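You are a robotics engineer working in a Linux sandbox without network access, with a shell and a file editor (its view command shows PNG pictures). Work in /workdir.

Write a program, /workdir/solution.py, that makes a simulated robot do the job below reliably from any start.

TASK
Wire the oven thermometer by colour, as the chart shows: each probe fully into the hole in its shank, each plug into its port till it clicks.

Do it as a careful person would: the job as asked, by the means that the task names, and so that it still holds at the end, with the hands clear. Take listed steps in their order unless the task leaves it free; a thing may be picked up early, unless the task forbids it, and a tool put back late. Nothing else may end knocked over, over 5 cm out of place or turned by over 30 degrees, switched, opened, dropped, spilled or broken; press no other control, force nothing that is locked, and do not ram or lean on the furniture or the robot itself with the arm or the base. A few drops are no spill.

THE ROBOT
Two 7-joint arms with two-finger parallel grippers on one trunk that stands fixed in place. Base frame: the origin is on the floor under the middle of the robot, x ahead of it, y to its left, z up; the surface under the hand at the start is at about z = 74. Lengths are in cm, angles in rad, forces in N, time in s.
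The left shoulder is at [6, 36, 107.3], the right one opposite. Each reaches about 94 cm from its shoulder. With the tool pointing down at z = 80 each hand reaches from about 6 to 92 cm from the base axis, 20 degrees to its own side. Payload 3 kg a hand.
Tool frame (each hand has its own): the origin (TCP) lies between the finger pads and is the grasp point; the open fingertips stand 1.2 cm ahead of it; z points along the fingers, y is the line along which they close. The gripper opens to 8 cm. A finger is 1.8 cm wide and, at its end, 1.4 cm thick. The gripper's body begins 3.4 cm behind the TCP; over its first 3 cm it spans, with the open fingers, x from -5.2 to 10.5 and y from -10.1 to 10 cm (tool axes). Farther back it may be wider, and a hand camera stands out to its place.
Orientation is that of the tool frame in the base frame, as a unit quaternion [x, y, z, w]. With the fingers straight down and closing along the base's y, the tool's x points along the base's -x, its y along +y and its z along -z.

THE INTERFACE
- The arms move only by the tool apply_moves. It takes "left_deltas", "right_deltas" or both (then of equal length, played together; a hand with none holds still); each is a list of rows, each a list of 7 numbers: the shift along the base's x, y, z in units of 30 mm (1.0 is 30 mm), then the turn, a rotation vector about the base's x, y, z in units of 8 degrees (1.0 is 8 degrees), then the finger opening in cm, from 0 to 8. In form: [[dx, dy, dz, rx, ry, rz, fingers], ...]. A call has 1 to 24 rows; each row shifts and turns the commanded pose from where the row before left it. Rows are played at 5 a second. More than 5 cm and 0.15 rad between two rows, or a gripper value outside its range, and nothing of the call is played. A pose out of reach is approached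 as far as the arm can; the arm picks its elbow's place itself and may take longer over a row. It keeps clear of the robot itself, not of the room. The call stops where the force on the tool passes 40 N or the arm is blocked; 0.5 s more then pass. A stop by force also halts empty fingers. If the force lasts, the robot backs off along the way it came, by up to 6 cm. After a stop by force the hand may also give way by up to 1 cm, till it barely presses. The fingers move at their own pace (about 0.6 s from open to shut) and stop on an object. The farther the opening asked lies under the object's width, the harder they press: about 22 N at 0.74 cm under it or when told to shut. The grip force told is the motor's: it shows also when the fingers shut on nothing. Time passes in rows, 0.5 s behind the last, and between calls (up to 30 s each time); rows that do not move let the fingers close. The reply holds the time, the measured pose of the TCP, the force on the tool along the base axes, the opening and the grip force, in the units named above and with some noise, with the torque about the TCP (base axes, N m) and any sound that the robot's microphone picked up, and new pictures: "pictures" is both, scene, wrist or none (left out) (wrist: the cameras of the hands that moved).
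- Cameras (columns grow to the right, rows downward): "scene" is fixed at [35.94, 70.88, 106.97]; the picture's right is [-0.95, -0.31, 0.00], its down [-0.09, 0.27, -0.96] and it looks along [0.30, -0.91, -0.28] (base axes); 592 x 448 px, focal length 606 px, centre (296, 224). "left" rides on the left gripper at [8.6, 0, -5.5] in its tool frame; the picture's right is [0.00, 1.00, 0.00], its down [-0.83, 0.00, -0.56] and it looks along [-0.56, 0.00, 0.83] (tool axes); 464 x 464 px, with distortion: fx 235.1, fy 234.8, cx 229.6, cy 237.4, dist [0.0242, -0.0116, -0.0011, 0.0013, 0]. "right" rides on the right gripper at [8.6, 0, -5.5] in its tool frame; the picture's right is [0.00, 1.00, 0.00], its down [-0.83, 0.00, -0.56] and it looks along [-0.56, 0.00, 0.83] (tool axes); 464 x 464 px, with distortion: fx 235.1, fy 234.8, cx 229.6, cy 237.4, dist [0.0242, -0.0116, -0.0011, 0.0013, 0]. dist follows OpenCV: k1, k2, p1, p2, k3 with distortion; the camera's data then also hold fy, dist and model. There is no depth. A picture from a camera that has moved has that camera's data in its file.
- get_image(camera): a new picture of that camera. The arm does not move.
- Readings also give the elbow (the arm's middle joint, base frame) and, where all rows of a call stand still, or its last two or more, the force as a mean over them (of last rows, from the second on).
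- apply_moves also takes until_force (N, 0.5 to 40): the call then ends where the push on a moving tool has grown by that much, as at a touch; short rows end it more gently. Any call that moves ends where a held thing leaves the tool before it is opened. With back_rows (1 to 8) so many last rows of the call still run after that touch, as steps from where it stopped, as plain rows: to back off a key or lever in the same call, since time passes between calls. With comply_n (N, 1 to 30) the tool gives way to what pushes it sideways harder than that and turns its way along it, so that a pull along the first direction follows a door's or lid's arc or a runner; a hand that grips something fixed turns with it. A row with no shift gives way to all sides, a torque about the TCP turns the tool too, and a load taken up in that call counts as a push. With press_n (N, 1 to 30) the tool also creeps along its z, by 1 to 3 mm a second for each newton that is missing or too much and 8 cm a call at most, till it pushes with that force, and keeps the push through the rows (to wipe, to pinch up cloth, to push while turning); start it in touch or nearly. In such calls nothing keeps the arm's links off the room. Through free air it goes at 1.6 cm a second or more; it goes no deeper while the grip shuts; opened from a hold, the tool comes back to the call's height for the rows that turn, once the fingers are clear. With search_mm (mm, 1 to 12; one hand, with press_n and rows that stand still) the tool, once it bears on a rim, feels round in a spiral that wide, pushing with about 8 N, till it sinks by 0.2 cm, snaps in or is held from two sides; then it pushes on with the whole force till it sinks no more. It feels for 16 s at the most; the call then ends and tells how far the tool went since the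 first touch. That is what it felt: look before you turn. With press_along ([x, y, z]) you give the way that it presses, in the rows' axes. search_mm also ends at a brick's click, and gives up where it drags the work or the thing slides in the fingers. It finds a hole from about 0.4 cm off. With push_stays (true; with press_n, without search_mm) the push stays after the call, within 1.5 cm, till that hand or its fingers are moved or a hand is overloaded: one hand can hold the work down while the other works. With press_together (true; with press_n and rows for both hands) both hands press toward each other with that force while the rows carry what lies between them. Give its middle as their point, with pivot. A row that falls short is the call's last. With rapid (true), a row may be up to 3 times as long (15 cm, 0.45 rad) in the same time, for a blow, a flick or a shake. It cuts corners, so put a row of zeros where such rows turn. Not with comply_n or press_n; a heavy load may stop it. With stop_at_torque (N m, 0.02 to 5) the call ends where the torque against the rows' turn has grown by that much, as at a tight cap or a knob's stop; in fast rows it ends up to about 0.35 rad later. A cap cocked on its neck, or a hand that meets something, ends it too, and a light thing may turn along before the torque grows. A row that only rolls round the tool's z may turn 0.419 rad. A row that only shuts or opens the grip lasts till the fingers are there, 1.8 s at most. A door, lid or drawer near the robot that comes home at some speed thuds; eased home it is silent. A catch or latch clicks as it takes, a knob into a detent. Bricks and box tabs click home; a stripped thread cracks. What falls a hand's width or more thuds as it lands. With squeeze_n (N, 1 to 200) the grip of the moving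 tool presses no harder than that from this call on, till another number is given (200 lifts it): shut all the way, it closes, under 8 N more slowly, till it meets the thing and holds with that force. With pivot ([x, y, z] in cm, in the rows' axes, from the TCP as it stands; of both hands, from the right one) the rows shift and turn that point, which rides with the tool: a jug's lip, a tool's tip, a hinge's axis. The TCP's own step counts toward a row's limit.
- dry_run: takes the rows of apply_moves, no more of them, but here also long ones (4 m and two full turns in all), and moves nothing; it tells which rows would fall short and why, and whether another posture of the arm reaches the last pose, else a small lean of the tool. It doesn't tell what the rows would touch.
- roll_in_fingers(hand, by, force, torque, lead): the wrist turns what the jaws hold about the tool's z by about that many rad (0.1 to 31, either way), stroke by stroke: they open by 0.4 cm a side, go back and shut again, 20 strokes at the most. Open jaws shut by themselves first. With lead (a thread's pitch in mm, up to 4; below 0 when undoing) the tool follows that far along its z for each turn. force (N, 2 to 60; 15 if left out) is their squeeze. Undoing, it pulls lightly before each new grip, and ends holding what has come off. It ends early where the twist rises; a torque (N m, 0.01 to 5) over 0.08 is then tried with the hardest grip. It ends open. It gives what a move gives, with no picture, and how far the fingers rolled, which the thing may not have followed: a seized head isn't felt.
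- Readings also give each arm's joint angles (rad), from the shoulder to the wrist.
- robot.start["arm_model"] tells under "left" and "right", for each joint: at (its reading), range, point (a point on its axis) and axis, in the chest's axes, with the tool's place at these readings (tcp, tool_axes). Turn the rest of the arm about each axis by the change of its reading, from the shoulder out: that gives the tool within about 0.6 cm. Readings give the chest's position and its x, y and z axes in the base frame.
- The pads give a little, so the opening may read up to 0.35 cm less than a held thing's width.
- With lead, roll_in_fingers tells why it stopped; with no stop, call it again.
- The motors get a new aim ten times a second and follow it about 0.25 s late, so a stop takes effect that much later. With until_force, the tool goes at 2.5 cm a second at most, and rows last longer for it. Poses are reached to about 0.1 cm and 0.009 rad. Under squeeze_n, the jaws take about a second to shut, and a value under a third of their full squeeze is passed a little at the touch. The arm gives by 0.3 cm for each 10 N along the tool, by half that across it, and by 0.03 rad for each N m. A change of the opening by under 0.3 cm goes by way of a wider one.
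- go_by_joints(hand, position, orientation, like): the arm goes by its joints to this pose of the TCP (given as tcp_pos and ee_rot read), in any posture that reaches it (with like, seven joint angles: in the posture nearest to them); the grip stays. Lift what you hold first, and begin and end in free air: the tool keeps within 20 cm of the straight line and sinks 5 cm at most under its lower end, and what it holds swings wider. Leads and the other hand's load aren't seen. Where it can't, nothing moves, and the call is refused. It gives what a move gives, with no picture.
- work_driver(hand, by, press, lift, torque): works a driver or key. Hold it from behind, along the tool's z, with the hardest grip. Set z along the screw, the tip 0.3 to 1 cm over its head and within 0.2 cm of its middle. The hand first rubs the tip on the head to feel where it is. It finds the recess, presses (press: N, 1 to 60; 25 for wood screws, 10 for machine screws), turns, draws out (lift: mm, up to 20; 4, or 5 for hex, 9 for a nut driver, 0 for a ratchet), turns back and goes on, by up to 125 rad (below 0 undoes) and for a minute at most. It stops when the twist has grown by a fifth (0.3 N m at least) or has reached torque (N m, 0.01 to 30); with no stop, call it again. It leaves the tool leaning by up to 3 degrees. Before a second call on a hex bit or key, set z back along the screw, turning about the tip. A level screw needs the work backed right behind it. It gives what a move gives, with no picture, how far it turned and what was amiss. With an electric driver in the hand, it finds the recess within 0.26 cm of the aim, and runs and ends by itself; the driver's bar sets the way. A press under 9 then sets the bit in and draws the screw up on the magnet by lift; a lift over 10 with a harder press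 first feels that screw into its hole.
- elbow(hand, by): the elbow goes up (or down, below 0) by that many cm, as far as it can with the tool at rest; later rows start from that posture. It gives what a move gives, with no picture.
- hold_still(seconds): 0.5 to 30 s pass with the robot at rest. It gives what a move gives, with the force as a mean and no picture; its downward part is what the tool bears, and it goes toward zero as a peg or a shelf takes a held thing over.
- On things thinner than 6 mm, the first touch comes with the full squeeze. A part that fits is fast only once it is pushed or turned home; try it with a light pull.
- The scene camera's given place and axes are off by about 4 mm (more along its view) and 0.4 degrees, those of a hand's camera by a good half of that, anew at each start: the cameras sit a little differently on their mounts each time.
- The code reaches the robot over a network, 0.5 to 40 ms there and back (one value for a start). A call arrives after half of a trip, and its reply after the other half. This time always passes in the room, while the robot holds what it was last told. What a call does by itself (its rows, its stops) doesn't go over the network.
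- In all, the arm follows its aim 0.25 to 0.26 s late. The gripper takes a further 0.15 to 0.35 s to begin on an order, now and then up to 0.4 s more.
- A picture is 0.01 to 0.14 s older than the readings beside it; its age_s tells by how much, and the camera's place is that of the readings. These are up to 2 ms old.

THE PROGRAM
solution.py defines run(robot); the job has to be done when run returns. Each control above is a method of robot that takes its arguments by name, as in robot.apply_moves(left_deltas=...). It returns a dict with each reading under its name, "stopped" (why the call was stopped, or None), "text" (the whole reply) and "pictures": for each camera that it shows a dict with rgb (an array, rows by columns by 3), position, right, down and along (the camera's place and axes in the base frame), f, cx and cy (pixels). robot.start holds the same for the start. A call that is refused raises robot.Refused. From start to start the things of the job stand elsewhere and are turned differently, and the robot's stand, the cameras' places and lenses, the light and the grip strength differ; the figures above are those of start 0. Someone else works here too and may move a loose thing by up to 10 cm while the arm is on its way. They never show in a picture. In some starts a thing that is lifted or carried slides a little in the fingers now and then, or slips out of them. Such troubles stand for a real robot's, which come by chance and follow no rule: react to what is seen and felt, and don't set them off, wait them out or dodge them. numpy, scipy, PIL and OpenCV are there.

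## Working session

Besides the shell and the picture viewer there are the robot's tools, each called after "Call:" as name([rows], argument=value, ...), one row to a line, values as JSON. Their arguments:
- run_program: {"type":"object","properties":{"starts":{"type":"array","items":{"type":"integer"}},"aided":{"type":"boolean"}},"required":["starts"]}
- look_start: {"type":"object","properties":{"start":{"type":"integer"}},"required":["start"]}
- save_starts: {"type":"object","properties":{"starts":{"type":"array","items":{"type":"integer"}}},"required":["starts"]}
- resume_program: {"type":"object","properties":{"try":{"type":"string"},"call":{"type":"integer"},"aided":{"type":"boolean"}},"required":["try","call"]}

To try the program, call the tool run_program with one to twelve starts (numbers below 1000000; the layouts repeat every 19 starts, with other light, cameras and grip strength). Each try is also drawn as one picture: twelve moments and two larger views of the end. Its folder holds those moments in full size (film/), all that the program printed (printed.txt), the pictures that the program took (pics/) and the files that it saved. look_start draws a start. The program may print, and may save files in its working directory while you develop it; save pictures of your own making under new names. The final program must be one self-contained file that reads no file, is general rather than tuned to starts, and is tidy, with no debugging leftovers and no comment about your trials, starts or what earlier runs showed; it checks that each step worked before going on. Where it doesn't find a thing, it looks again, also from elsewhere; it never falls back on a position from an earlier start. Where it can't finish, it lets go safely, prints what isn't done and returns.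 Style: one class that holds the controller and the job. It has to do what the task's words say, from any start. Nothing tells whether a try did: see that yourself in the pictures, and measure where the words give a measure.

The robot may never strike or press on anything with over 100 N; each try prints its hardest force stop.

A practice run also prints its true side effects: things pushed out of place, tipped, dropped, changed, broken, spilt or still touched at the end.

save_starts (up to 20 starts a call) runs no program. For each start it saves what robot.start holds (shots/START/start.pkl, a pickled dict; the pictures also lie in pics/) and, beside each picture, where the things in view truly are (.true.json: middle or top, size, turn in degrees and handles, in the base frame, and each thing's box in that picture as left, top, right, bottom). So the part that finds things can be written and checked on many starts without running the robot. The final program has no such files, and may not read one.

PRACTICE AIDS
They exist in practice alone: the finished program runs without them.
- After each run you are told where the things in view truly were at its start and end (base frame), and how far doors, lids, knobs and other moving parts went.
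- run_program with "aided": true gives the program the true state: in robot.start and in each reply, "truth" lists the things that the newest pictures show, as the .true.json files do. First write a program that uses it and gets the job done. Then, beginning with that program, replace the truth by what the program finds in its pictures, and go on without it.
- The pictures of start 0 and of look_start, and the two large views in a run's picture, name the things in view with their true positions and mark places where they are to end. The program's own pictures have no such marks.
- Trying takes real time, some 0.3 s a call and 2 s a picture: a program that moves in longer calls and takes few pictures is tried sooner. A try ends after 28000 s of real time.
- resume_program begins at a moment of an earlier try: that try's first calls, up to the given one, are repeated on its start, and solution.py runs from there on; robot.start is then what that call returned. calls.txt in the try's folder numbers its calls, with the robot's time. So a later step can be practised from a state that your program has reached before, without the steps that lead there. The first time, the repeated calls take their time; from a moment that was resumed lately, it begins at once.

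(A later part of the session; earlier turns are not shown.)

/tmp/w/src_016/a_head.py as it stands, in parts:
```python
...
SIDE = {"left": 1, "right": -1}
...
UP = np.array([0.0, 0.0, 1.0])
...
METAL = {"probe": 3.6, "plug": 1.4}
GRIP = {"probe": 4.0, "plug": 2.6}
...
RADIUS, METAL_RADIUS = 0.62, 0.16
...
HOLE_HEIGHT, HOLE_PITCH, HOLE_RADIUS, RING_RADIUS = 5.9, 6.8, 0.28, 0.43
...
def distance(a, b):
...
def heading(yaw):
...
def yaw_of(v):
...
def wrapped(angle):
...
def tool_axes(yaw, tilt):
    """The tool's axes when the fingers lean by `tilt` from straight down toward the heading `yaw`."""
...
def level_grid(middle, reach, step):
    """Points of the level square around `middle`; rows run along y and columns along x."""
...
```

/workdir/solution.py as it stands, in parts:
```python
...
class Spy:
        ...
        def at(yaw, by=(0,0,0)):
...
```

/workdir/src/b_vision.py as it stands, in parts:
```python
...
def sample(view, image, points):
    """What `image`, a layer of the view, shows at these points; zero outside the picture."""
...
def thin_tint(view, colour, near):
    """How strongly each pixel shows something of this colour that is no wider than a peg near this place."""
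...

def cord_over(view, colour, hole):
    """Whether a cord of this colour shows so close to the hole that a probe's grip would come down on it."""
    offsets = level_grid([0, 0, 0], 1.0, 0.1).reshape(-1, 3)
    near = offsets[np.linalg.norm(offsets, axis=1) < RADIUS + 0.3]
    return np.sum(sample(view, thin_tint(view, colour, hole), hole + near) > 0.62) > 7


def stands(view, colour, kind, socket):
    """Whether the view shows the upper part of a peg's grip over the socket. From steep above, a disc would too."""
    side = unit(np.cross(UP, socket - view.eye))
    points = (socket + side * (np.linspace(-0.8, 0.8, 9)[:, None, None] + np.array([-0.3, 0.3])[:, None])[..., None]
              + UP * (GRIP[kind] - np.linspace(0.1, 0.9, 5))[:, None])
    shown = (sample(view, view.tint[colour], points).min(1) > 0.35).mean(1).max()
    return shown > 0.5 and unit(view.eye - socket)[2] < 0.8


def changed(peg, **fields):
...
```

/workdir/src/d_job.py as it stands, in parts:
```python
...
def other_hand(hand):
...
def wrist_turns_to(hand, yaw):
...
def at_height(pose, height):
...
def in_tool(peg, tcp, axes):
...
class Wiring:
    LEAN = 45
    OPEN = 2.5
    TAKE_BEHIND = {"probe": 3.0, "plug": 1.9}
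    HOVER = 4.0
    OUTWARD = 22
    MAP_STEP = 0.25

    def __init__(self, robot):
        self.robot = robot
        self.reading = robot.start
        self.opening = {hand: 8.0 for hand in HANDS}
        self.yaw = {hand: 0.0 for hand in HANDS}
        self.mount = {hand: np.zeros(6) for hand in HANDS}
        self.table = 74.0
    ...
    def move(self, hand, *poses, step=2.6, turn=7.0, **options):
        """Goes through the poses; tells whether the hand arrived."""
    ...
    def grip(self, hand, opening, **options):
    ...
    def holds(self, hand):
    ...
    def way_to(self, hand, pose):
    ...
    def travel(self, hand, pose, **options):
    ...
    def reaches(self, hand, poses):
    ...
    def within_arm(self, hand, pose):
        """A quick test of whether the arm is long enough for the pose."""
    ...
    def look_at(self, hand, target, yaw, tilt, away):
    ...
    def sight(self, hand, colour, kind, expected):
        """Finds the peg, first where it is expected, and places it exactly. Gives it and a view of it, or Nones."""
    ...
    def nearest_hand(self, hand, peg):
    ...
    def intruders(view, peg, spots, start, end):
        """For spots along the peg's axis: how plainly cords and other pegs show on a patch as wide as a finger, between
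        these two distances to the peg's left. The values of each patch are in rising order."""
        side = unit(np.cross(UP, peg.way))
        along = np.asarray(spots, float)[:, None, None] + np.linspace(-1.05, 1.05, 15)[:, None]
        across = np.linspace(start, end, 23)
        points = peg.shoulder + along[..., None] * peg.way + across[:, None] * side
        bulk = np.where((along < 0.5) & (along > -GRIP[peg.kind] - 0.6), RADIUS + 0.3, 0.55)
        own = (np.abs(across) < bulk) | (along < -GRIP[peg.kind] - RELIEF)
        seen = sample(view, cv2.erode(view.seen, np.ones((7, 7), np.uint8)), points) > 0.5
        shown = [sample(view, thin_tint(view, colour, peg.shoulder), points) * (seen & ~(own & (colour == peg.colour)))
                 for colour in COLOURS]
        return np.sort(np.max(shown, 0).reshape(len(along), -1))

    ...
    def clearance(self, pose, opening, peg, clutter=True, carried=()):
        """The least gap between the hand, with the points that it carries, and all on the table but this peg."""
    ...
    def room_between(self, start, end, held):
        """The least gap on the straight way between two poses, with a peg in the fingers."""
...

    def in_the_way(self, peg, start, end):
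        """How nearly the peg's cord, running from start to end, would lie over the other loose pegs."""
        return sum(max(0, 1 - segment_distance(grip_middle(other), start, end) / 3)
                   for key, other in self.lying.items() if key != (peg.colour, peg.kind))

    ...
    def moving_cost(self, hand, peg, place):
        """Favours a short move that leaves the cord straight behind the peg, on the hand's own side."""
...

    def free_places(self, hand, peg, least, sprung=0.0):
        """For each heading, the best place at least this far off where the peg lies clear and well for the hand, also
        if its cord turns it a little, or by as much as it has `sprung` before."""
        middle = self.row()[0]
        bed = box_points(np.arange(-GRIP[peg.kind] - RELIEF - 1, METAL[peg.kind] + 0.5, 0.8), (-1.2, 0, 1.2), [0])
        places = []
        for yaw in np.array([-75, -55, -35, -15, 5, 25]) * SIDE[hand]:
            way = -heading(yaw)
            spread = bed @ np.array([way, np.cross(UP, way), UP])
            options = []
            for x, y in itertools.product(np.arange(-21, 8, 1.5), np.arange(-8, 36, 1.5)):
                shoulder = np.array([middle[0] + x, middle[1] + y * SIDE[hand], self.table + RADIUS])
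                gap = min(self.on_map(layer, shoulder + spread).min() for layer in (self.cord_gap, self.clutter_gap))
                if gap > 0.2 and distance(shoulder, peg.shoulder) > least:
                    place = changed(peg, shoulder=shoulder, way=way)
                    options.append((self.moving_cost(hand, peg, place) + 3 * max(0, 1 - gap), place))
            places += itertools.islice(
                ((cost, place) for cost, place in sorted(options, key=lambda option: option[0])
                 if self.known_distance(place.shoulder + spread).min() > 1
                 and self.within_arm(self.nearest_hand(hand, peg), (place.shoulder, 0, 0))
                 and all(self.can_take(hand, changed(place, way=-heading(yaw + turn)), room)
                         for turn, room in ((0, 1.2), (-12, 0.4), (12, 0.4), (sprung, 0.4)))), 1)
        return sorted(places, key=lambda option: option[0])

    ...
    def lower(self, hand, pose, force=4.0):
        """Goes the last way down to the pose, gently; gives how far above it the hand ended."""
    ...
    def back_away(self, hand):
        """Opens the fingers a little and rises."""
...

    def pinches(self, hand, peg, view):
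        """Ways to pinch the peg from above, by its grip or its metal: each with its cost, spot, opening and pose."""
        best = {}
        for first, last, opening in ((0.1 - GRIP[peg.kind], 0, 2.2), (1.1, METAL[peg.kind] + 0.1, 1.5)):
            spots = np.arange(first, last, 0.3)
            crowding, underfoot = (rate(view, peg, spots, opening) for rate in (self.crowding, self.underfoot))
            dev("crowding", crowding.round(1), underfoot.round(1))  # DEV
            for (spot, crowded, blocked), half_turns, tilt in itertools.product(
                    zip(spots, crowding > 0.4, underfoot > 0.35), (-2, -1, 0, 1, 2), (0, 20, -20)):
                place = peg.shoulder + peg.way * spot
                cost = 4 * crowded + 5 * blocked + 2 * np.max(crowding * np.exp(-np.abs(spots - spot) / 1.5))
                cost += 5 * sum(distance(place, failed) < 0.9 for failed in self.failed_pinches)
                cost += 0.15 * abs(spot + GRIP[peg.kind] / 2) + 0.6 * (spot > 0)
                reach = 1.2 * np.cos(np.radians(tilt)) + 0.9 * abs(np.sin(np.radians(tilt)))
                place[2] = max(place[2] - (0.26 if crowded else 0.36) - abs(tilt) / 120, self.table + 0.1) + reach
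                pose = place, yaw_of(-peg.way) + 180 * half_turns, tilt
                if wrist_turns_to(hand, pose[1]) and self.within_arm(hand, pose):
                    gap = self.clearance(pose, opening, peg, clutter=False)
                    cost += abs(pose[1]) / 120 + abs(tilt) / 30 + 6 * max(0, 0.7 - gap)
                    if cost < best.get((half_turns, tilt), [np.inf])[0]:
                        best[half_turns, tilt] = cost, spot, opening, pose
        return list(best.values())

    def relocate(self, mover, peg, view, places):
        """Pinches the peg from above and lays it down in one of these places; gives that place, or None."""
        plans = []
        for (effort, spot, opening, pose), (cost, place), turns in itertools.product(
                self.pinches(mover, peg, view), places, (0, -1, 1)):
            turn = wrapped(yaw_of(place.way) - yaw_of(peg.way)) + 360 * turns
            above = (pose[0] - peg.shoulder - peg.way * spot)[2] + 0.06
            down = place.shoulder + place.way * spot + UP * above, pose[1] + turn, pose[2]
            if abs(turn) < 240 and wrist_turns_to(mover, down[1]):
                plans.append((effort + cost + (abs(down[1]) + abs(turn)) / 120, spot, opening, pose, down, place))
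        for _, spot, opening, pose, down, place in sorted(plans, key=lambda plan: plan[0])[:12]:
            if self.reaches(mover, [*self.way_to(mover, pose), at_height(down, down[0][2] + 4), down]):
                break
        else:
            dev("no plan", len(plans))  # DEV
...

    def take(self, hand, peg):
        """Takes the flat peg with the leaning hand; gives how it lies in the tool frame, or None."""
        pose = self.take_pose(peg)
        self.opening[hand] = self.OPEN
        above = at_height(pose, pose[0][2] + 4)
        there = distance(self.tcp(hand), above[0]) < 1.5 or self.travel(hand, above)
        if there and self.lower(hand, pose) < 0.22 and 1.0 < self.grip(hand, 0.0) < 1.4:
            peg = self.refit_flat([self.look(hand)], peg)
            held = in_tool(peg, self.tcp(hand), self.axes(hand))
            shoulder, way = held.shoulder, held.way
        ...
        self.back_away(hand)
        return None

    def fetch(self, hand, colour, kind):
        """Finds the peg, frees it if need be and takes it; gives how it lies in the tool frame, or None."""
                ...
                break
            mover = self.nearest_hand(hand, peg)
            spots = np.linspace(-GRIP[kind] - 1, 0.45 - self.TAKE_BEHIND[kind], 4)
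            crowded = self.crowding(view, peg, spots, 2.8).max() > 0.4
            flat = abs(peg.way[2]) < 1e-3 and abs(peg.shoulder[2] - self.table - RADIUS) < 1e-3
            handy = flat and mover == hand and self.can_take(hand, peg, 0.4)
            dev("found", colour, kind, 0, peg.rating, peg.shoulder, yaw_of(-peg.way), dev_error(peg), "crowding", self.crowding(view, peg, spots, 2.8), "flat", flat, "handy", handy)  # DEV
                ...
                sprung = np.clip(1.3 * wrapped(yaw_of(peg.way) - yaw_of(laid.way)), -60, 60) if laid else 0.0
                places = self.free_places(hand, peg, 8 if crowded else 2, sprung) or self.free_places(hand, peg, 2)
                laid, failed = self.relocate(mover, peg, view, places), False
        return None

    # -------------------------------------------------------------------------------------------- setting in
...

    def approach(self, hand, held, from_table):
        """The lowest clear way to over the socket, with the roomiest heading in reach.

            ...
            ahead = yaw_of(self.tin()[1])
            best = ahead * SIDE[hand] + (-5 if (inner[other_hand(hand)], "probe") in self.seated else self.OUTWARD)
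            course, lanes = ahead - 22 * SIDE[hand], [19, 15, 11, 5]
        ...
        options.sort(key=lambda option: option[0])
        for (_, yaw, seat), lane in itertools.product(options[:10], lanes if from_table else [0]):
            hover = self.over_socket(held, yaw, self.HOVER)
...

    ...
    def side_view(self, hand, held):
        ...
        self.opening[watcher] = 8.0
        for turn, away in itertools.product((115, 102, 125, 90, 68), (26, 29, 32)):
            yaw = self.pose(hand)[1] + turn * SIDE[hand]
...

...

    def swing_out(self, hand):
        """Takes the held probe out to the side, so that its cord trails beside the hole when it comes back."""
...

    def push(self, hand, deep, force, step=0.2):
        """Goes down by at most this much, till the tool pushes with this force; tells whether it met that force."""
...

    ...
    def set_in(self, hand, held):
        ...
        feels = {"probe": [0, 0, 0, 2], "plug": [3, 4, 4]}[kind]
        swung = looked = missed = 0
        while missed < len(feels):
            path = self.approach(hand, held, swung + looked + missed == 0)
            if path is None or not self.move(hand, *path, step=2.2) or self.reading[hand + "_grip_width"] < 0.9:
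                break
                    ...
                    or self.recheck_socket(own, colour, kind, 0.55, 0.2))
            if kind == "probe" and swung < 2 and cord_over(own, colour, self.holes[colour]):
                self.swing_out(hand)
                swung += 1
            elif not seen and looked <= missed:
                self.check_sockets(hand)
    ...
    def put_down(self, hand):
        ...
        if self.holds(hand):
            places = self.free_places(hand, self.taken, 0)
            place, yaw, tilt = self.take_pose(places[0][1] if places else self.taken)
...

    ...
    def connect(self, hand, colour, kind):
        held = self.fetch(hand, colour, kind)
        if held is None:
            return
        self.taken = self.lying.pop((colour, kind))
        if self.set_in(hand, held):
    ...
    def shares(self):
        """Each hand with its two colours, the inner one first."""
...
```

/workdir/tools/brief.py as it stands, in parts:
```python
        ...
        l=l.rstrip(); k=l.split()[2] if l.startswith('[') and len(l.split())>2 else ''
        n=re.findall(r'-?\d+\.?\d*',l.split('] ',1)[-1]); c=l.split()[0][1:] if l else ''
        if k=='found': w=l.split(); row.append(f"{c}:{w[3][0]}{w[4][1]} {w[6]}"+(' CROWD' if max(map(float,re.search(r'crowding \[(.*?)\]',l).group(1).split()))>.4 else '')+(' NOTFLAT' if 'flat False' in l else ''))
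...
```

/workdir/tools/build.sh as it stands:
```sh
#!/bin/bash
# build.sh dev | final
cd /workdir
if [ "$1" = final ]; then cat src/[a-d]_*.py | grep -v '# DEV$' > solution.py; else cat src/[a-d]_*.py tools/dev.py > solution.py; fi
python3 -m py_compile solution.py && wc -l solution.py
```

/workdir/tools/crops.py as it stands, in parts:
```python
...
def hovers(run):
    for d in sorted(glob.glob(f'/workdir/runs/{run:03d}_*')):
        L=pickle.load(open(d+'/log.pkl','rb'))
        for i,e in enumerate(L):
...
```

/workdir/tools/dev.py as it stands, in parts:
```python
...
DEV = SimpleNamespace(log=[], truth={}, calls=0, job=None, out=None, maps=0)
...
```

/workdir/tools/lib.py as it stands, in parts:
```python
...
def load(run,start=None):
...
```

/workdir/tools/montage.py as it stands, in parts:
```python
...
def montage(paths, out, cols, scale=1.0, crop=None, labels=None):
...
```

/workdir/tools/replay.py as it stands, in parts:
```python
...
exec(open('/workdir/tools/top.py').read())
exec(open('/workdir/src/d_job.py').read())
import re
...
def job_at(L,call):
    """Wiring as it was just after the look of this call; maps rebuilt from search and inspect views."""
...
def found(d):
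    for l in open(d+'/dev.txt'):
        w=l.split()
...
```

View /workdir/view/a.png

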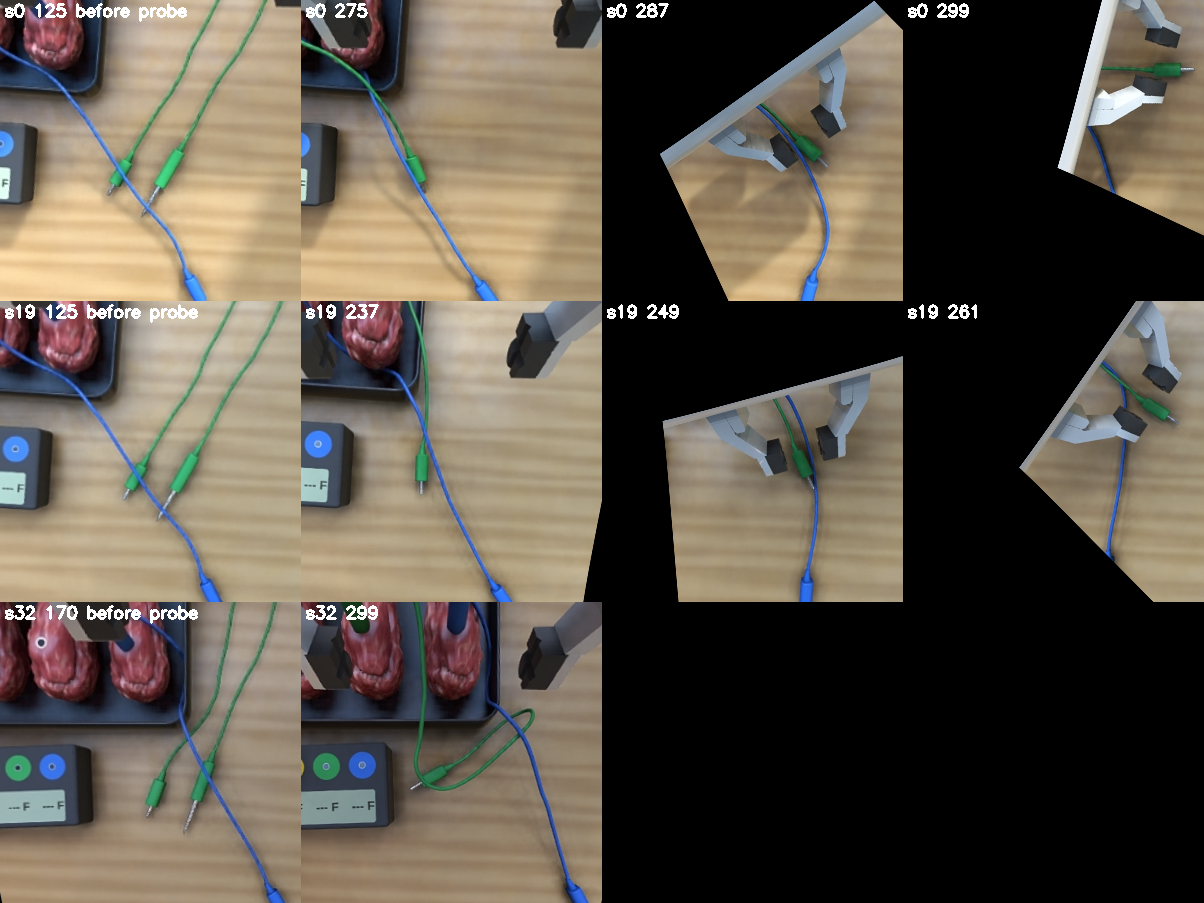

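```bash
cd /workdir && python3 - <<'E'
def sub(s,old,new,n=1):
    assert s.count(old)==n,(s.count(old),old)
    return s.replace(old,new)
p='src/b_vision.py'; s=open(p).read()
a=s.index('def cord_over('); b=s.index('def stands(')
s=s[:a]+'''def cord_over(view, colour, hole, reach):
    """Whether a cord of this colour shows within this reach of the hole. A red one is not told from the meat."""
    offsets = level_grid([0, 0, 0], reach, 0.1).reshape(-1, 3)
    near = hole + offsets[np.linalg.norm(offsets, axis=1) < reach]
    return colour != "red" and np.sum(sample(view, thin_tint(view, colour, hole), near) > 0.5) > 7


'''+s[b:]
open(p,'w').write(s)
p='src/d_job.py'; s=open(p).read()
s=sub(s,'''        bulk = np.where((along < 0.5) & (along > -GRIP[peg.kind] - 0.6), RADIUS + 0.3, 0.55)
''','''        bulk = np.select([along > 0.5, along > -GRIP[peg.kind] - 0.6], [METAL_RADIUS, RADIUS + 0.3], 0.55)
''')
# planning
s=sub(s,'''    def in_the_way(self''','''    def tug(self, peg, place):
        """How hard this move would pull at the standing probes near by, if one's cord were caught with the peg."""
        holes = [hole for colour, hole in self.holes.items()
                 if (colour, "probe") in self.seated and distance(hole, self.holes[peg.colour]) < 1.5 * HOLE_PITCH]
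        return 1.5 * max([0] + [distance(hole, place.shoulder) - distance(hole, peg.shoulder) - 1.5 for hole in holes])

    def in_the_way(self''')
s=sub(s,'''    def free_places(self, hand, peg, least, sprung=0.0):
        """For each heading, the best place at least this far off where the peg lies clear and well for the hand, also
        if its cord turns it a little, or by as much as it has `sprung` before."""''','''    def free_places(self, hand, peg, penalties=(), sprung=0.0):
        """For each heading, the best place where the peg lies clear and well for the hand, also if its cord turns it
        a little, or by as much as it has `sprung` before. The penalties are functions of the place."""''')
s=sub(s,'''                if gap > 0.2 and distance(shoulder, peg.shoulder) > least:
                    place = changed(peg, shoulder=shoulder, way=way)
                    options.append((self.moving_cost(hand, peg, place) + 3 * max(0, 1 - gap), place))
''','''                if gap > 0.2:
                    place = changed(peg, shoulder=shoulder, way=way)
                    cost = self.moving_cost(hand, peg, place) + 3 * max(0, 1 - gap)
                    options.append((cost + sum(penalty(place) for penalty in penalties), place))
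''')
a=s.index('    def pinches('); b=s.index('            turn = wrapped(yaw_of(place.way) - yaw_of(peg.way)) + 360')
s=s[:a]+'''    def pinches(self, hand, peg, view):
        """Ways to pinch the peg from above, by its grip or its metal, the best first: each with its cost, spot, opening
        and pose, and whether a cord may come between the pads."""
        parts = (np.arange(0.1 - GRIP[peg.kind], 0, 0.3), 2.2), (np.arange(1.1, METAL[peg.kind] + 0.1, 0.3), 1.5)
        spots, openings, crowding, underfoot = np.hstack([
            [spots, np.full(len(spots), opening), *(rate(view, peg, spots, opening) for rate in (self.crowding, self.underfoot))]
            for spots, opening in parts])
        dev("crowding", crowding.round(1), underfoot.round(1))  # DEV
        best = {}
        for (spot, opening, crowded, blocked), half_turns, tilt in itertools.product(
                zip(spots, openings, crowding > 0.4, underfoot > 0.35), (-2, -1, 0, 1, 2), (0, 20, -20)):
            place = peg.shoulder + peg.way * spot
            cost = 4 * crowded + 5 * blocked + 2 * np.max(crowding * np.exp(-np.abs(spots - spot) / 1.5))
            cost += 5 * sum(distance(place, failed) < 0.9 for failed in self.failed_pinches)
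            cost += 0.15 * abs(spot + GRIP[peg.kind] / 2) + 0.6 * (spot > 0)
            reach = 1.2 * np.cos(np.radians(tilt)) + 0.9 * abs(np.sin(np.radians(tilt)))
            place[2] = max(place[2] - (0.26 if crowded else 0.36) - abs(tilt) / 120, self.table + 0.1) + reach
            pose = place, yaw_of(-peg.way) + 180 * half_turns, tilt
            if wrist_turns_to(hand, pose[1]) and self.within_arm(hand, pose):
                gap = self.clearance(pose, opening, peg, clutter=False)
                cost += abs(pose[1]) / 120 + abs(tilt) / 30 + 6 * max(0, 0.7 - gap)
                if cost < best.get((half_turns, tilt), [np.inf])[0]:
                    best[half_turns, tilt] = cost, spot, float(opening), pose, crowded
        return sorted(best.values(), key=lambda pinch: pinch[0])

    def relocate(self, hand, peg, view, shunned, least, sprung=0.0):
        """Pinches the peg from above and lays it down ready for this hand, if possible at least this far from the
        shunned point. Gives the new place, or None."""
        mover = self.nearest_hand(hand, peg)
        pinches = self.pinches(mover, peg, view)
        penalties = [lambda place: 3 * max(0, least - distance(place.shoulder, shunned))]
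        if pinches and pinches[0][-1]:
            penalties.append(lambda place: self.tug(peg, place))
        plans = []
        for (effort, spot, opening, pose, _), (cost, place), turns in itertools.product(
                pinches, self.free_places(hand, peg, penalties, sprung), (0, -1, 1)):
'''+s[b:]
s=sub(s,'''            mover = self.nearest_hand(hand, peg)
            spots = np.linspace(-GRIP[kind] - 1,''','''            spots = np.linspace(-GRIP[kind] - 1,''')
s=sub(s,"handy = flat and mover == hand and","handy = flat and self.nearest_hand(hand, peg) == hand and")
s=sub(s,'''                places = self.free_places(hand, peg, 8 if crowded else 2, sprung) or self.free_places(hand, peg, 2)
                laid, failed = self.relocate(mover, peg, view, places), False
        return None
''','''                laid, failed = self.relocate(hand, peg, view, peg.shoulder, 8 if crowded else 3, sprung), False
        return None

    def uncover(self, hand, colour):
        """Draws loose leads away whose cords lie around this hole, so that its probe neither pinches nor pins them."""
        hole = self.holes[colour]
        loose = [(owner, other) for owner, colours in self.shares() for other in colours
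                 if other != colour and (other, "probe") not in self.seated]
        for _ in range(3 if loose else 0):
            view = self.look_at(hand, hole, 0, -10, 19)
            over = [(owner, other) for owner, other in loose if cord_over(view, other, hole, 1.7)]
            dev("uncover", colour, over)  # DEV
            peg, view = self.sight(*over[0], "probe", None) if over else (None, None)
            if peg is None:
                break
            self.relocate(over[0][0], peg, view, hole, distance(hole, peg.shoulder) + 9)
''')
s=sub(s,"places = self.free_places(hand, self.taken, 0)","places = self.free_places(hand, self.taken)")
s=sub(s,'''        held = self.fetch(hand, colour, kind)
        if held is None:
            return
''','''        if kind == "probe":
            self.uncover(hand, colour)
        held = self.fetch(hand, colour, kind)
        if held is None:
            return
''')
# approach
s=sub(s,"def approach(self, hand, held, from_table):","def approach(self, hand, held, by_lane, outward):")
s=sub(s,"(-5 if (inner[other_hand(hand)], \"probe\") in self.seated else self.OUTWARD)","(-5 if (inner[other_hand(hand)], \"probe\") in self.seated else 22)")
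s=sub(s,"    OUTWARD = 22\n","")
s=sub(s,'''        options = []
        for yaw in (best + np.arange(-54, 60, 6)) * SIDE[hand]:''','''        best, options = best + outward, []
        for yaw in (best + np.arange(-54, 60, 6)) * SIDE[hand]:''')
s=sub(s,"lanes if from_table else [0]","lanes if by_lane else [0]")
a=s.index('    def swing_out('); b=s.index('    def push(')
s=s[:a]+s[b:]
s=sub(s,'''        swung = looked = missed = 0
        while missed < len(feels):
            path = self.approach(hand, held, swung + looked + missed == 0)
''','''        by_lane, outward, looked, missed = True, 0, 0, 0
        while missed < len(feels):
            path = self.approach(hand, held, by_lane, outward)
''')
s=sub(s,'''            if kind == "probe" and swung < 2 and cord_over(own, colour, self.holes[colour]):
                self.swing_out(hand)
                swung += 1
''','''            by_lane = kind == "probe" and outward < 20 and cord_over(own, colour, self.holes[colour], 1.0)
            if by_lane:
                dev("swing")  # DEV
                outward += 14
''')
s=sub(s,"(115, 102, 125, 90, 68)","(115, 102, 125, 90, 78, 68)")
open(p,'w').write(s)
E
tools/build.sh dev; python3 - <<'E'
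exec(open('/workdir/tools/crops.py').read())
def dev(*a):
    if a[0] in('crowding',): print('   ',*a)
for run,s,calls in((17,32,(299,311,176)),(17,19,(237,249,261)),(11,0,(275,)),(17,30,(194,218))):
    d,L=load(run,s)
    for call,peg,l in found(d):
        if call in calls:
            J,e=job_at(L,call); J.lying[peg.colour,peg.kind]=peg; hand='left' if peg.colour in('red','yellow') else 'right'
            v=ev(e if 'depth' not in e['tag'] else [x for x in L if x['call']<call][-1])
            print(s,call,peg.colour,peg.kind,peg.shoulder,round(yaw_of(-peg.way)))
            t=time.time(); P=J.pinches(hand,peg,v); print('    pinch',[(round(p[0],1),round(p[1],1),p[3][2],bool(p[4])) for p in P[:3]])
            pen=[lambda pl:3*max(0,8-distance(pl.shoulder,peg.shoulder))]+([lambda pl:J.tug(peg,pl)] if P[0][-1] else [])
            print('    places',[(round(c,1),pl.shoulder[:2].round(0).tolist(),round(yaw_of(-pl.way))) for c,pl in J.free_places(hand,peg,pen)[:3]],round(time.time()-t,1))
E
```

```text
1545 solution.py
32 176 green probe [ 63.24 -13.95  74.63] -21
    crowding [0.7 0.7 0.7 0.7 0.6 0.5 0.4 0.  0.  0.  0.  0.  0.  0.  0.  0.  0.  0.  0.  0.  0.  0. ] [0. 0. 0. 0. 0. 0. 0. 0. 0. 0. 0. 0. 0. 0. 0. 0. 0. 0. 0. 0. 0. 0.]
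    pinch [(np.float64(0.7), np.float64(-0.3), 0, False), (np.float64(1.3), np.float64(-0.3), 20, False), (np.float64(1.3), np.float64(-0.3), -20, False)]
    places [(3.5, [54.0, -13.0], -25), (3.9, [53.0, -14.0], -5), (4.1, [53.0, -16.0], 15)] 0.9
32 299 green plug [64.98 -6.41 74.63] -61
    crowding [0.  0.  0.4 0.6 0.9 0.9 0.9 0.9 0.9 0.  0. ] [0.2 0.3 0.2 0.1 0.  0.1 0.1 0.1 0.1 0.  0. ]
    pinch [(np.float64(9.0), np.float64(-1.9), -20, False), (np.float64(9.1), np.float64(1.4), 20, False), (np.float64(9.2), np.float64(1.1), -20, False)]
    places [(6.6, [57.0, -13.0], -25), (7.5, [57.0, -16.0], -5), (9.3, [57.0, -16.0], 35)] 1.2
32 311 green plug [64.92 -6.38 74.63] -60
    crowding [0.4 0.5 0.6 0.7 0.7 0.7 0.7 0.7 0.9 1.  1. ] [0.3 0.3 0.2 0.1 0.  0.  0.  0.  0.  0.1 0.1]
    pinch [(np.float64(12.5), np.float64(-0.4), 20, True), (np.float64(12.6), np.float64(-0.1), -20, True), (np.float64(12.7), np.float64(-2.5), -20, True)]
    places [(17.7, [57.0, -13.0], -25), (22.9, [57.0, -16.0], 35), (23.2, [57.0, -16.0], -5)] 1.3
19 237 green plug [ 56.46 -19.24  74.63] -2
    crowding [0.5 0.5 0.5 0.4 0.1 0.  0.  0.  0.  0.  0. ] [0.  0.  0.  0.  0.  0.1 0.1 0.  0.  0.  0. ]
    pinch [(np.float64(0.5), np.float64(-0.1), 0, False), (np.float64(1.2), np.float64(-0.1), 20, False), (np.float64(1.2), np.float64(-0.1), -20, False)]
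    places [(7.9, [57.0, -28.0], 15), (8.4, [58.0, -28.0], 75), (8.9, [58.0, -31.0], 35)] 1.4
19 249 green plug [ 56.93 -27.78  74.63] 25
    crowding [0.6 0.7 0.7 0.7 0.7 0.7 0.7 0.6 0.6 0.7 0.7] [0.1 0.1 0.1 0.  0.  0.  0.  0.  0.  0.  0. ]
    pinch [(np.float64(5.5), np.float64(-0.1), 0, True), (np.float64(6.2), np.float64(-0.1), 20, True), (np.float64(6.2), np.float64(-0.1), -20, True)]
    places [(8.0, [63.0, -34.0], 55), (8.0, [51.0, -22.0], -25), (11.1, [61.0, -34.0], 75)] 1.4
19 261 green plug [ 62.92 -33.64  74.63] 57
    crowding [0. 0. 0. 0. 0. 0. 0. 0. 0. 0. 0.] [0. 0. 0. 0. 0. 0. 0. 0. 0. 0. 0.]
    pinch [(np.float64(0.5), np.float64(-1.3), 0, False), (np.float64(1.2), np.float64(-1.3), 20, False), (np.float64(1.2), np.float64(-1.3), -20, False)]
    places [(7.9, [54.0, -25.0], -5), (9.2, [67.0, -38.0], 75), (np.float32(10.7), [55.0, -32.0], 15)] 1.1
0 275 green plug [ 56.11 -20.75  74.29] 22
    crowding [0.6 0.6 0.6 0.6 0.6 0.6 0.6 0.6 0.6 0.6 0.5] [0. 0. 0. 0. 0. 0. 0. 0. 0. 0. 0.]
    pinch [(np.float64(5.4), np.float64(-1.3), 0, True), (np.float64(6.0), np.float64(-1.3), 20, True), (np.float64(6.0), np.float64(-1.3), -20, True)]
    places [(13.1, [57.0, -28.0], 75), (14.3, [58.0, -31.0], 35), (14.5, [57.0, -28.0], 15)] 1.4
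30 194 yellow plug [53.34 23.8  74.61] -35
    crowding [0.  0.  0.1 0.5 0.5 0.5 0.7 0.7 0.7 0.5 0.1] [0.  0.  0.  0.1 0.1 0.1 0.  0.  0.  0.  0. ]
    pinch [(np.float64(1.1), np.float64(-2.5), 0, False), (np.float64(1.7), np.float64(-2.5), 20, False), (np.float64(1.7), np.float64(-2.5), -20, False)]
    places [(4.1, [48.0, 15.0], 25), (4.7, [48.0, 18.0], 5), (7.1, [61.0, 31.0], -75)] 1.2
30 218 yellow plug [50.89 22.21 74.61] -53
    crowding [0.  0.  0.  0.6 1.  1.  1.  1.  1.  0.  0. ] [0. 0. 0. 0. 0. 0. 0. 0. 0. 0. 0.]
    pinch [(np.float64(1.5), np.float64(-2.5), 0, False), (np.float64(2.2), np.float64(-2.5), 20, False), (np.float64(2.2), np.float64(-2.5), -20, False)]
    places [(7.2, [61.0, 31.0], -75), (9.1, [60.0, 31.0], -55), (10.0, [57.0, 30.0], -35)] 1.1
```

```bash
cd /workdir && python3 - <<'E'
exec(open('/workdir/tools/crops.py').read())
for run in(11,17):
  for d in sorted(glob.glob(f'/workdir/runs/{run:03d}_*')):
    L=pickle.load(open(d+'/log.pkl','rb')); txt=open(d+'/dev.txt').read().split('\n')
    for call,peg,l in found(d):
        i=txt.index(l.rstrip('\n')); rl=next((x for x in txt[i+1:i+6] if ' relocate ' in x),None)
        if rl and ' took ' not in txt[i+1]:
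            n=[float(x) for x in re.findall(r'-?\d+\.?\d*',rl.split('] ',1)[1])]; e=at(L,call)
            J=Wiring(SimpleNamespace(start={})); J.ports,J.holes,J.table,J.lying=e['ports'],e['holes'],e['table'],{}; J.seated={k:True for k in e['seated']}
            g=[J.clearance((np.array(n[k:k+3]),n[k+3],n[k+4]),2.2,peg,clutter=False) for k in(1,6)]
            if min(g)<0.9 or ' False ' in rl: print(d[-11:],call,peg.colour,peg.kind,'gap %.1f %.1f'%tuple(g),n[4:6],' True ' in rl)
E
python3 tools/resume.py 17 32 311 'h="right"
def shot(name):
    r=job.rest(h, pictures="both"); T={t["name"]:t for t in r["truth"]}
    dev(name, job.tcp(h), job.force(h), [(k[:7], T[k]["centre"], T[k].get("tilt")) for k in ("green-tied lamb shank","green probe") if k in T])
    cv2.imwrite("s_%02d.png"%DEV.calls, np.ascontiguousarray(r["pictures"]["scene"]["rgb"][...,::-1])); cv2.imwrite("w_%02d.png"%DEV.calls, np.ascontiguousarray(r["pictures"][h]["rgb"][::-1,::-1,::-1]))
pose=np.array([65.12,-6.73,75.64]),-59.67,20; down=np.array([57.54,-12.98,75.7]),-25.0,20
job.opening[h]=2.2; job.travel(h, at_height(pose, 79.64)); shot("above")
job.lower(h, pose); shot("low")
job.grip(h, 0.0, comply_n=12); shot("gripped")
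a,b=at_height(pose,77.44),at_height(down,77.44)
for k in (0,0.33,0.66,1):
    job.move(h, between(a,b,k), step=1.2); shot("k%.2f"%k)'
```

```text
017_start22 99 yellow probe gap 19.1 20.2 [-37.27, 0.0] False
017_start32 299 green plug gap -0.3 2.2 [-61.38, 20.0] False
017_start32 311 green plug gap -0.2 1.7 [-59.67, 20.0] True
1545 solution.py
```

Call:
resume_program(try="017_start32", call=311, aided=true)

```text
start 32: the program ran to its end; ended at 573 s after 15 calls; force stops 0; side effects: green plug is still touched; green probe lead is still touched; picture: runs/023_start32/film.png
truly, at the start (base frame, cm): red probe lead middle [81.5, 22.8, 74.2]; red plug middle [71.0, 33.1, 74.6], turned 52.0 degrees; red probe middle [69.7, 29.0, 74.6], turned 51.0 degrees; yellow probe lead middle [70.3, 14.9, 76.0]; yellow plug middle [57.2, 20.1, 74.6], turned 73.0 degrees; yellow probe middle [57.6, 15.8, 74.6], turned 73.0 degrees; green probe lead middle [76.5, -17.3, 74.2]; green plug middle [63.8, -9.9, 74.6], turned 70.0 degrees; green probe middle [63.9, -14.2, 74.6], turned 70.0 degrees; blue probe lead middle [63.9, -33.7, 74.2]; blue plug middle [52.9, -23.9, 74.6], turned 55.0 degrees; blue probe middle [52.0, -28.1, 74.6], turned 55.0 degrees; red tomato half middle [63.5, 45.3, 75.7], turned 90.0 degrees; yellow tomato half middle [70.1, 45.3, 75.7], turned 90.0 degrees; yellow tomato half middle [63.5, 52.1, 75.7], turned 90.0 degrees; red-tied lamb shank middle [79.3, 11.3, 77.2], turned 0.0 degrees
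truly, at the end (base frame, cm): red probe lead middle [76.7, 12.3, 81.0]; red plug middle [66.0, 8.1, 78.3], turned -58.0 degrees; red probe middle [74.2, 11.8, 80.9], turned 51.0 degrees; yellow probe lead middle [76.8, 9.1, 80.2]; yellow plug middle [66.2, 5.0, 78.3], turned 122.0 degrees; yellow probe middle [76.2, 4.4, 80.6], turned 85.0 degrees; green probe lead middle [65.1, -12.5, 77.8]; green plug middle [58.3, -13.2, 76.4], turned -115.0 degrees; green probe middle [75.0, -6.0, 79.3], turned 67.0 degrees; blue probe lead middle [70.9, -12.8, 78.6]; blue plug middle [53.3, -21.9, 74.6], turned 130.0 degrees; blue probe middle [76.2, -9.2, 80.6], turned 136.0 degrees; oven thermometer middle [64.6, 3.3, 75.6], turned -86.0 degrees; blue-tied lamb shank middle [79.3, -9.1, 77.2], turned 1.0 degrees; green-tied lamb shank middle [78.8, -4.4, 77.0], turned -21.0 degrees; roasting tin middle [79.0, 1.0, 75.4], turned -90.0 degrees
```

```bash
cd /workdir && cat runs/023_start32/dev.txt | cut -c1-220; python3 - <<'E'
exec(open('/workdir/tools/lib.py').read())
F=sorted(glob.glob('/workdir/runs/023_start32/w_*.png'))
montage([cv2.resize(cv2.imread(f),(330,330),interpolation=cv2.INTER_AREA) for f in F],'/workdir/view/a.png',4,1.0,None,labels=[f[-8:] for f in F])
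E
```

```text
[2 558s] above [65.18 -6.66 79.37] [-0.2  0.3  0.1] ((green-t (79.30 -2.30 77.20) 0) (green p (76.20 -2.30 80.60) 0))
[5 563s] low [65.05 -6.71 75.75] [ 1.2 -0.1  0.4] ((green-t (79.30 -2.30 77.20) 0) (green p (76.20 -2.30 80.60) 0))
[7 565s] gripped [65.05 -6.7  75.76] [-0.5 -1.4  1.3] ((green-t (79.30 -2.30 77.20) 0) (green p (76.20 -2.30 80.60) 0))
[9 567s] k0.00 [65.15 -6.75 77.41] [ 0.7 -0.1 -0.8] ((green-t (79.30 -2.30 77.20) 0) (green p (76.20 -2.30 80.60) 0))
[11 569s] k0.33 [62.65 -8.78 77.36] [ 0.5 -0.4  0.1] ((green-t (79.30 -2.30 77.20) 1) (green p (76.10 -2.40 80.60) 1))
[13 570s] MOVED green-tied lamb shank [-0.2 -2.2 -0.4]
[13 571s] k0.66 [ 60.12 -10.94  77.49] [0.3 0.5 0.4] ((green-t (79.10 -4.50 76.80) 47) (green p (75.70 -5.70 79.70) 47))
[15 573s] k1.00 [ 57.41 -12.83  77.47] [-0.1  0.7  0.2] ((green-t (78.80 -4.40 77.00) 53) (green p (75.00 -6.00 79.30) 53))
[15 573s] end cpu 1.09
```

View /workdir/view/a.png

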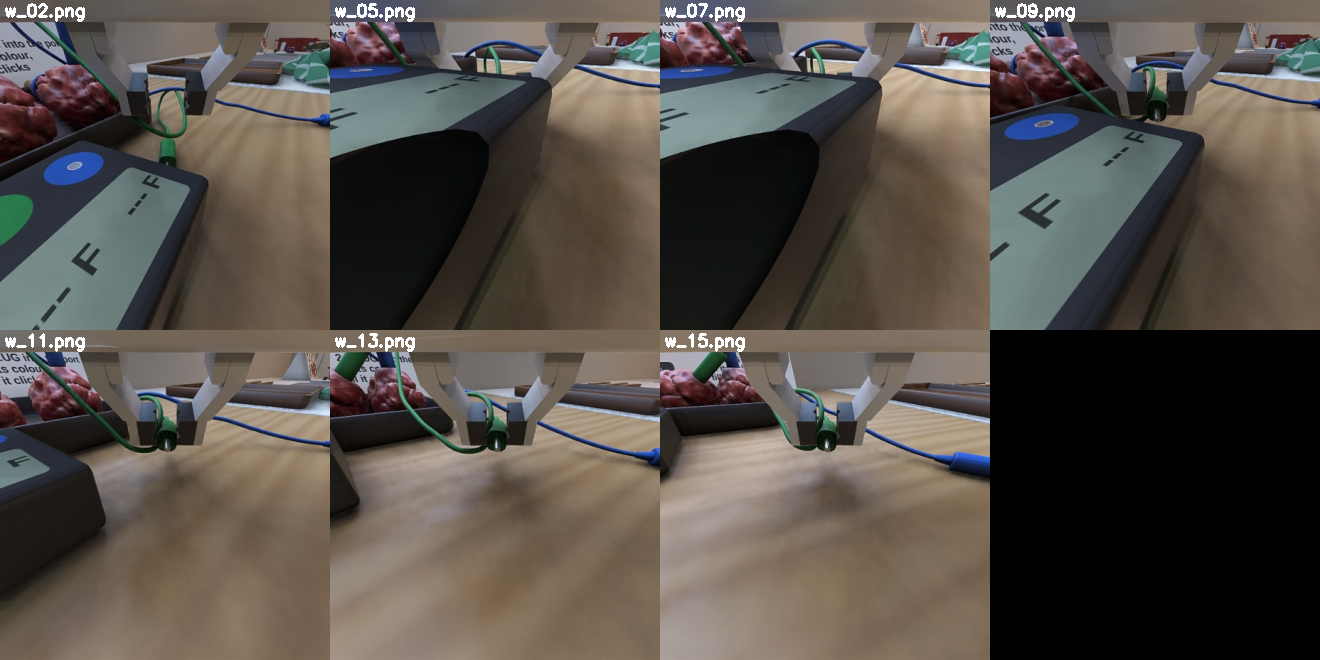

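```bash
cd /workdir; python3 - <<'E'
def sub(s,old,new,n=1):
    assert s.count(old)==n,(s.count(old),old)
    return s.replace(old,new)
p='src/d_job.py'; s=open(p).read()
a=s.index('    def tug('); b=s.index('    def in_the_way(')
s=s[:a]+'''    def tug(self, peg, place):
        """By how much this move would pull at the standing probes near by, if one's cord were caught with the peg."""
        return max([0] + [distance(hole, place.shoulder) - distance(hole, peg.shoulder)
                          for colour, hole in self.holes.items()
                          if (colour, "probe") in self.seated and distance(hole, self.holes[peg.colour]) < 1.5 * HOLE_PITCH])

    def leashed(self, peg, place):
        """Where to end a move to this place, so that a cord caught with the peg still has slack."""
        rest = 1 - self.SLACK / max(self.tug(peg, place), self.SLACK)
        way = heading(yaw_of(place.way) + rest * wrapped(yaw_of(peg.way) - yaw_of(place.way)))
        return changed(place, shoulder=place.shoulder + rest * (peg.shoulder - place.shoulder) * [1, 1, 0], way=way)

'''+s[b:]
s=sub(s,"    HOVER = 4.0\n","    HOVER = 4.0\n    SLACK = 2.5\n")
a=s.index('    def pinches('); b=s.index('    def take(self')
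s=s[:a]+'''    def pinches(self, hand, peg, view):
        """Ways to pinch the peg from above, by its grip or its metal, the best first. Fingers that close a little askew
        turn the peg; a cord that lies close beside it is caught with it."""
        parts = (np.arange(0.1 - GRIP[peg.kind], 0, 0.3), 2.2), (np.arange(1.1, METAL[peg.kind] + 0.1, 0.3), 1.5)
        spots, openings, crowding, underfoot = np.hstack([
            [spots, np.full(len(spots), opening), self.crowding(view, peg, spots, opening),
             self.underfoot(view, peg, spots, opening)] for spots, opening in parts])
        dev("crowding", crowding.round(1), underfoot.round(1))  # DEV
        best = {}
        for (spot, opening, caught, blocked), turn, skew, tilt in itertools.product(
                zip(spots, openings, crowding > 0.4, underfoot > 0.35), range(-360, 361, 180), (0, 15, -15), (0, 20, -20)):
            place, way = peg.shoulder + peg.way * spot, Rotation.from_rotvec(UP * skew, degrees=True).apply(peg.way)
            cost = 4 * caught + 5 * blocked + 2 * np.max(crowding * np.exp(-np.abs(spots - spot) / 1.5))
            cost += 5 * sum(distance(place, failed) < 0.9 for failed in self.failed_pinches)
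            cost += 0.15 * abs(spot + GRIP[peg.kind] / 2) + 0.6 * (spot > 0) + abs(skew) / 8
            tips = max(place[2] - (0.26 if caught else 0.36) - abs(tilt) / 120, self.table + 0.1)
            reach = 1.2 * np.cos(np.radians(tilt)) + 0.9 * abs(np.sin(np.radians(tilt)))
            pose = np.array([*place[:2], tips + reach]), yaw_of(-peg.way) + turn + skew, tilt
            if wrist_turns_to(hand, pose[1]) and self.within_arm(hand, pose):
                gap = self.clearance(pose, opening, peg, clutter=False)
                cost += abs(pose[1]) / 120 + abs(tilt) / 30 + 6 * max(0, 0.7 - gap)
                if (turn, tilt) not in best or cost < best[turn, tilt].cost:
                    best[turn, tilt] = SimpleNamespace(cost=cost, spot=spot, opening=float(opening), pose=pose, caught=caught,
                                                       place=place, peg=changed(peg, shoulder=place - way * spot, way=way))
        return sorted(best.values(), key=lambda pinch: pinch.cost)

    def plan_move(self, hand, mover, peg, view, shunned, least, sprung):
        """The best pinch that the mover reaches, with the pose in which it lays the peg down and the peg's new place."""
        pinches = self.pinches(mover, peg, view)
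        penalties = [lambda place: 3 * max(0, least - distance(place.shoulder, shunned))]
        if pinches and pinches[0].caught:
            penalties.append(lambda place: 0.7 * self.tug(peg, place))
        plans = []
        for pinch, (cost, place), more in itertools.product(pinches, self.free_places(hand, peg, penalties, sprung),
                                                            (0, -360, 360)):
            place = self.leashed(pinch.peg, place) if pinch.caught else place
            turn = wrapped(yaw_of(place.way) - yaw_of(pinch.peg.way)) + more
            above = pinch.pose[0][2] - pinch.place[2] + 0.06
            down = place.shoulder + place.way * pinch.spot + UP * above, pinch.pose[1] + turn, pinch.pose[2]
            if abs(turn) < 240 and wrist_turns_to(mover, down[1]):
                cost += 6 * max(0, 0.7 - self.clearance(down, pinch.opening, peg, clutter=False))
                plans.append((pinch.cost + cost + (abs(down[1]) + abs(turn)) / 120, pinch, down, place))
        for _, pinch, down, place in sorted(plans, key=lambda plan: plan[0])[:12]:
            if self.reaches(mover, [*self.way_to(mover, pinch.pose), at_height(down, down[0][2] + 4), down]):
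                return pinch, down, place
        dev("no plan", len(plans))  # DEV
        return None

    def relocate(self, hand, peg, view, shunned, least, sprung=0.0):
        """Pinches the peg from above and lays it down ready for this hand, if possible at least this far from the
        shunned point. Gives the new place, or None."""
        mover = self.nearest_hand(hand, peg)
        plan = self.plan_move(hand, mover, peg, view, shunned, least, sprung)
        if plan is None:
            return None
        pinch, down, place = plan
        pose, self.opening[mover] = pinch.pose, pinch.opening
        laid = (self.travel(mover, at_height(pose, pose[0][2] + 4)) and self.lower(mover, pose) < 0.3
                and self.grip(mover, 0.0, comply_n=12) > 0.12)
        dev("relocate", pinch.spot, pose, down, laid, self.reading[mover + "_grip_width"])  # DEV
        pinch.caught and dev("CAUGHT")  # DEV
        if laid:
            held = in_tool(pinch.peg, pose[0], tool_axes(pose[1], pose[2]))
            for lift, room in ((1.8, 0.5), (4, 1.2), (7, 1.5), (11, 2), (16, 0)):
                over = [at_height(end, pose[0][2] + lift) for end in (pose, down)]
                if self.room_between(*over, held) > room:
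                    break
            dev("lift", lift)  # DEV
            self.taken = peg
            self.move(mover, *over, at_height(down, min(over[1][0][2], down[0][2] + 3)), step=1.2)
            laid = self.holds(mover) and self.lower(mover, down, 3.0) < 1
        if not laid:
            self.failed_pinches.append(pinch.place)
        self.back_away(mover)
        return place if laid else None

'''+s[b:]
open(p,'w').write(s)
E
tools/build.sh dev; python3 - <<'E'
exec(open('/workdir/tools/crops.py').read())
for run,s,calls in((17,32,(299,311,176)),(17,19,(237,249,261)),(11,0,(275,)),(17,30,(194,218))):
    d,L=load(run,s)
    for call,peg,l in found(d):
        if call in calls:
            J,e=job_at(L,call); J.lying[peg.colour,peg.kind]=peg; hand='left' if peg.colour in('red','yellow') else 'right'; J.reaches=lambda *a:True
            v=ev(e if 'depth' not in e['tag'] else [x for x in L if x['call']<call][-1])
            t=time.time(); p,down,pl=J.plan_move(hand,hand,peg,v,peg.shoulder,8,0)
            print(s,call,peg.colour,peg.kind,peg.shoulder[:2],round(yaw_of(-peg.way)),'| cost %.1f spot %.1f yaw %.0f tilt %d'%(p.cost,p.spot,*p.pose[1:]),bool(p.caught),'gap %.1f'%J.clearance(p.pose,2.2,peg,False),'->',pl.shoulder[:2],round(yaw_of(-pl.way)),'gap %.1f'%J.clearance(down,2.2,peg,False),'%.1fs'%(time.time()-t))
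E
```

```text
1562 solution.py
32 176 green probe [ 63.24 -13.95] -21 | cost 0.7 spot -0.3 yaw -21 tilt 0 False gap 1.1 -> [ 54.19 -12.77] -25 gap 2.0 2.1s
32 299 green plug [64.98 -6.41] -61 | cost 7.7 spot -1.9 yaw -46 tilt 20 False gap 0.1 -> [ 57.17 -12.81] -25 gap 1.0 1.8s
32 311 green plug [64.92 -6.38] -60 | cost 9.1 spot -1.6 yaw -45 tilt 20 True gap 0.6 -> [62.6  -8.29] -39 gap 1.0 2.6s
19 237 green plug [ 56.46 -19.24] -2 | cost 0.5 spot -0.1 yaw -2 tilt 0 False gap 1.7 -> [ 56.91 -27.75] 15 gap 5.4 1.5s
19 249 green plug [ 56.93 -27.78] 25 | cost 5.5 spot -0.1 yaw 25 tilt 0 True gap 5.8 -> [ 61.44 -32.28] 48 gap 7.2 1.5s
19 261 green plug [ 62.92 -33.64] 57 | cost 0.5 spot -1.3 yaw 57 tilt 0 False gap 8.6 -> [ 53.91 -24.75] -5 gap 3.0 1.2s
0 275 green plug [ 56.11 -20.75] 22 | cost 5.4 spot -1.3 yaw 22 tilt 0 True gap 1.5 -> [ 56.86 -24.19] 26 gap 2.5 1.7s
30 194 yellow plug [53.34 23.8 ] -35 | cost 1.1 spot -2.5 yaw -35 tilt 0 False gap 5.1 -> [47.76 14.75] 25 gap 1.7 1.4s
30 218 yellow plug [50.89 22.21] -53 | cost 1.5 spot -2.5 yaw -53 tilt 0 False gap 5.1 -> [61.26 31.25] -75 gap 9.1 1.4s
```

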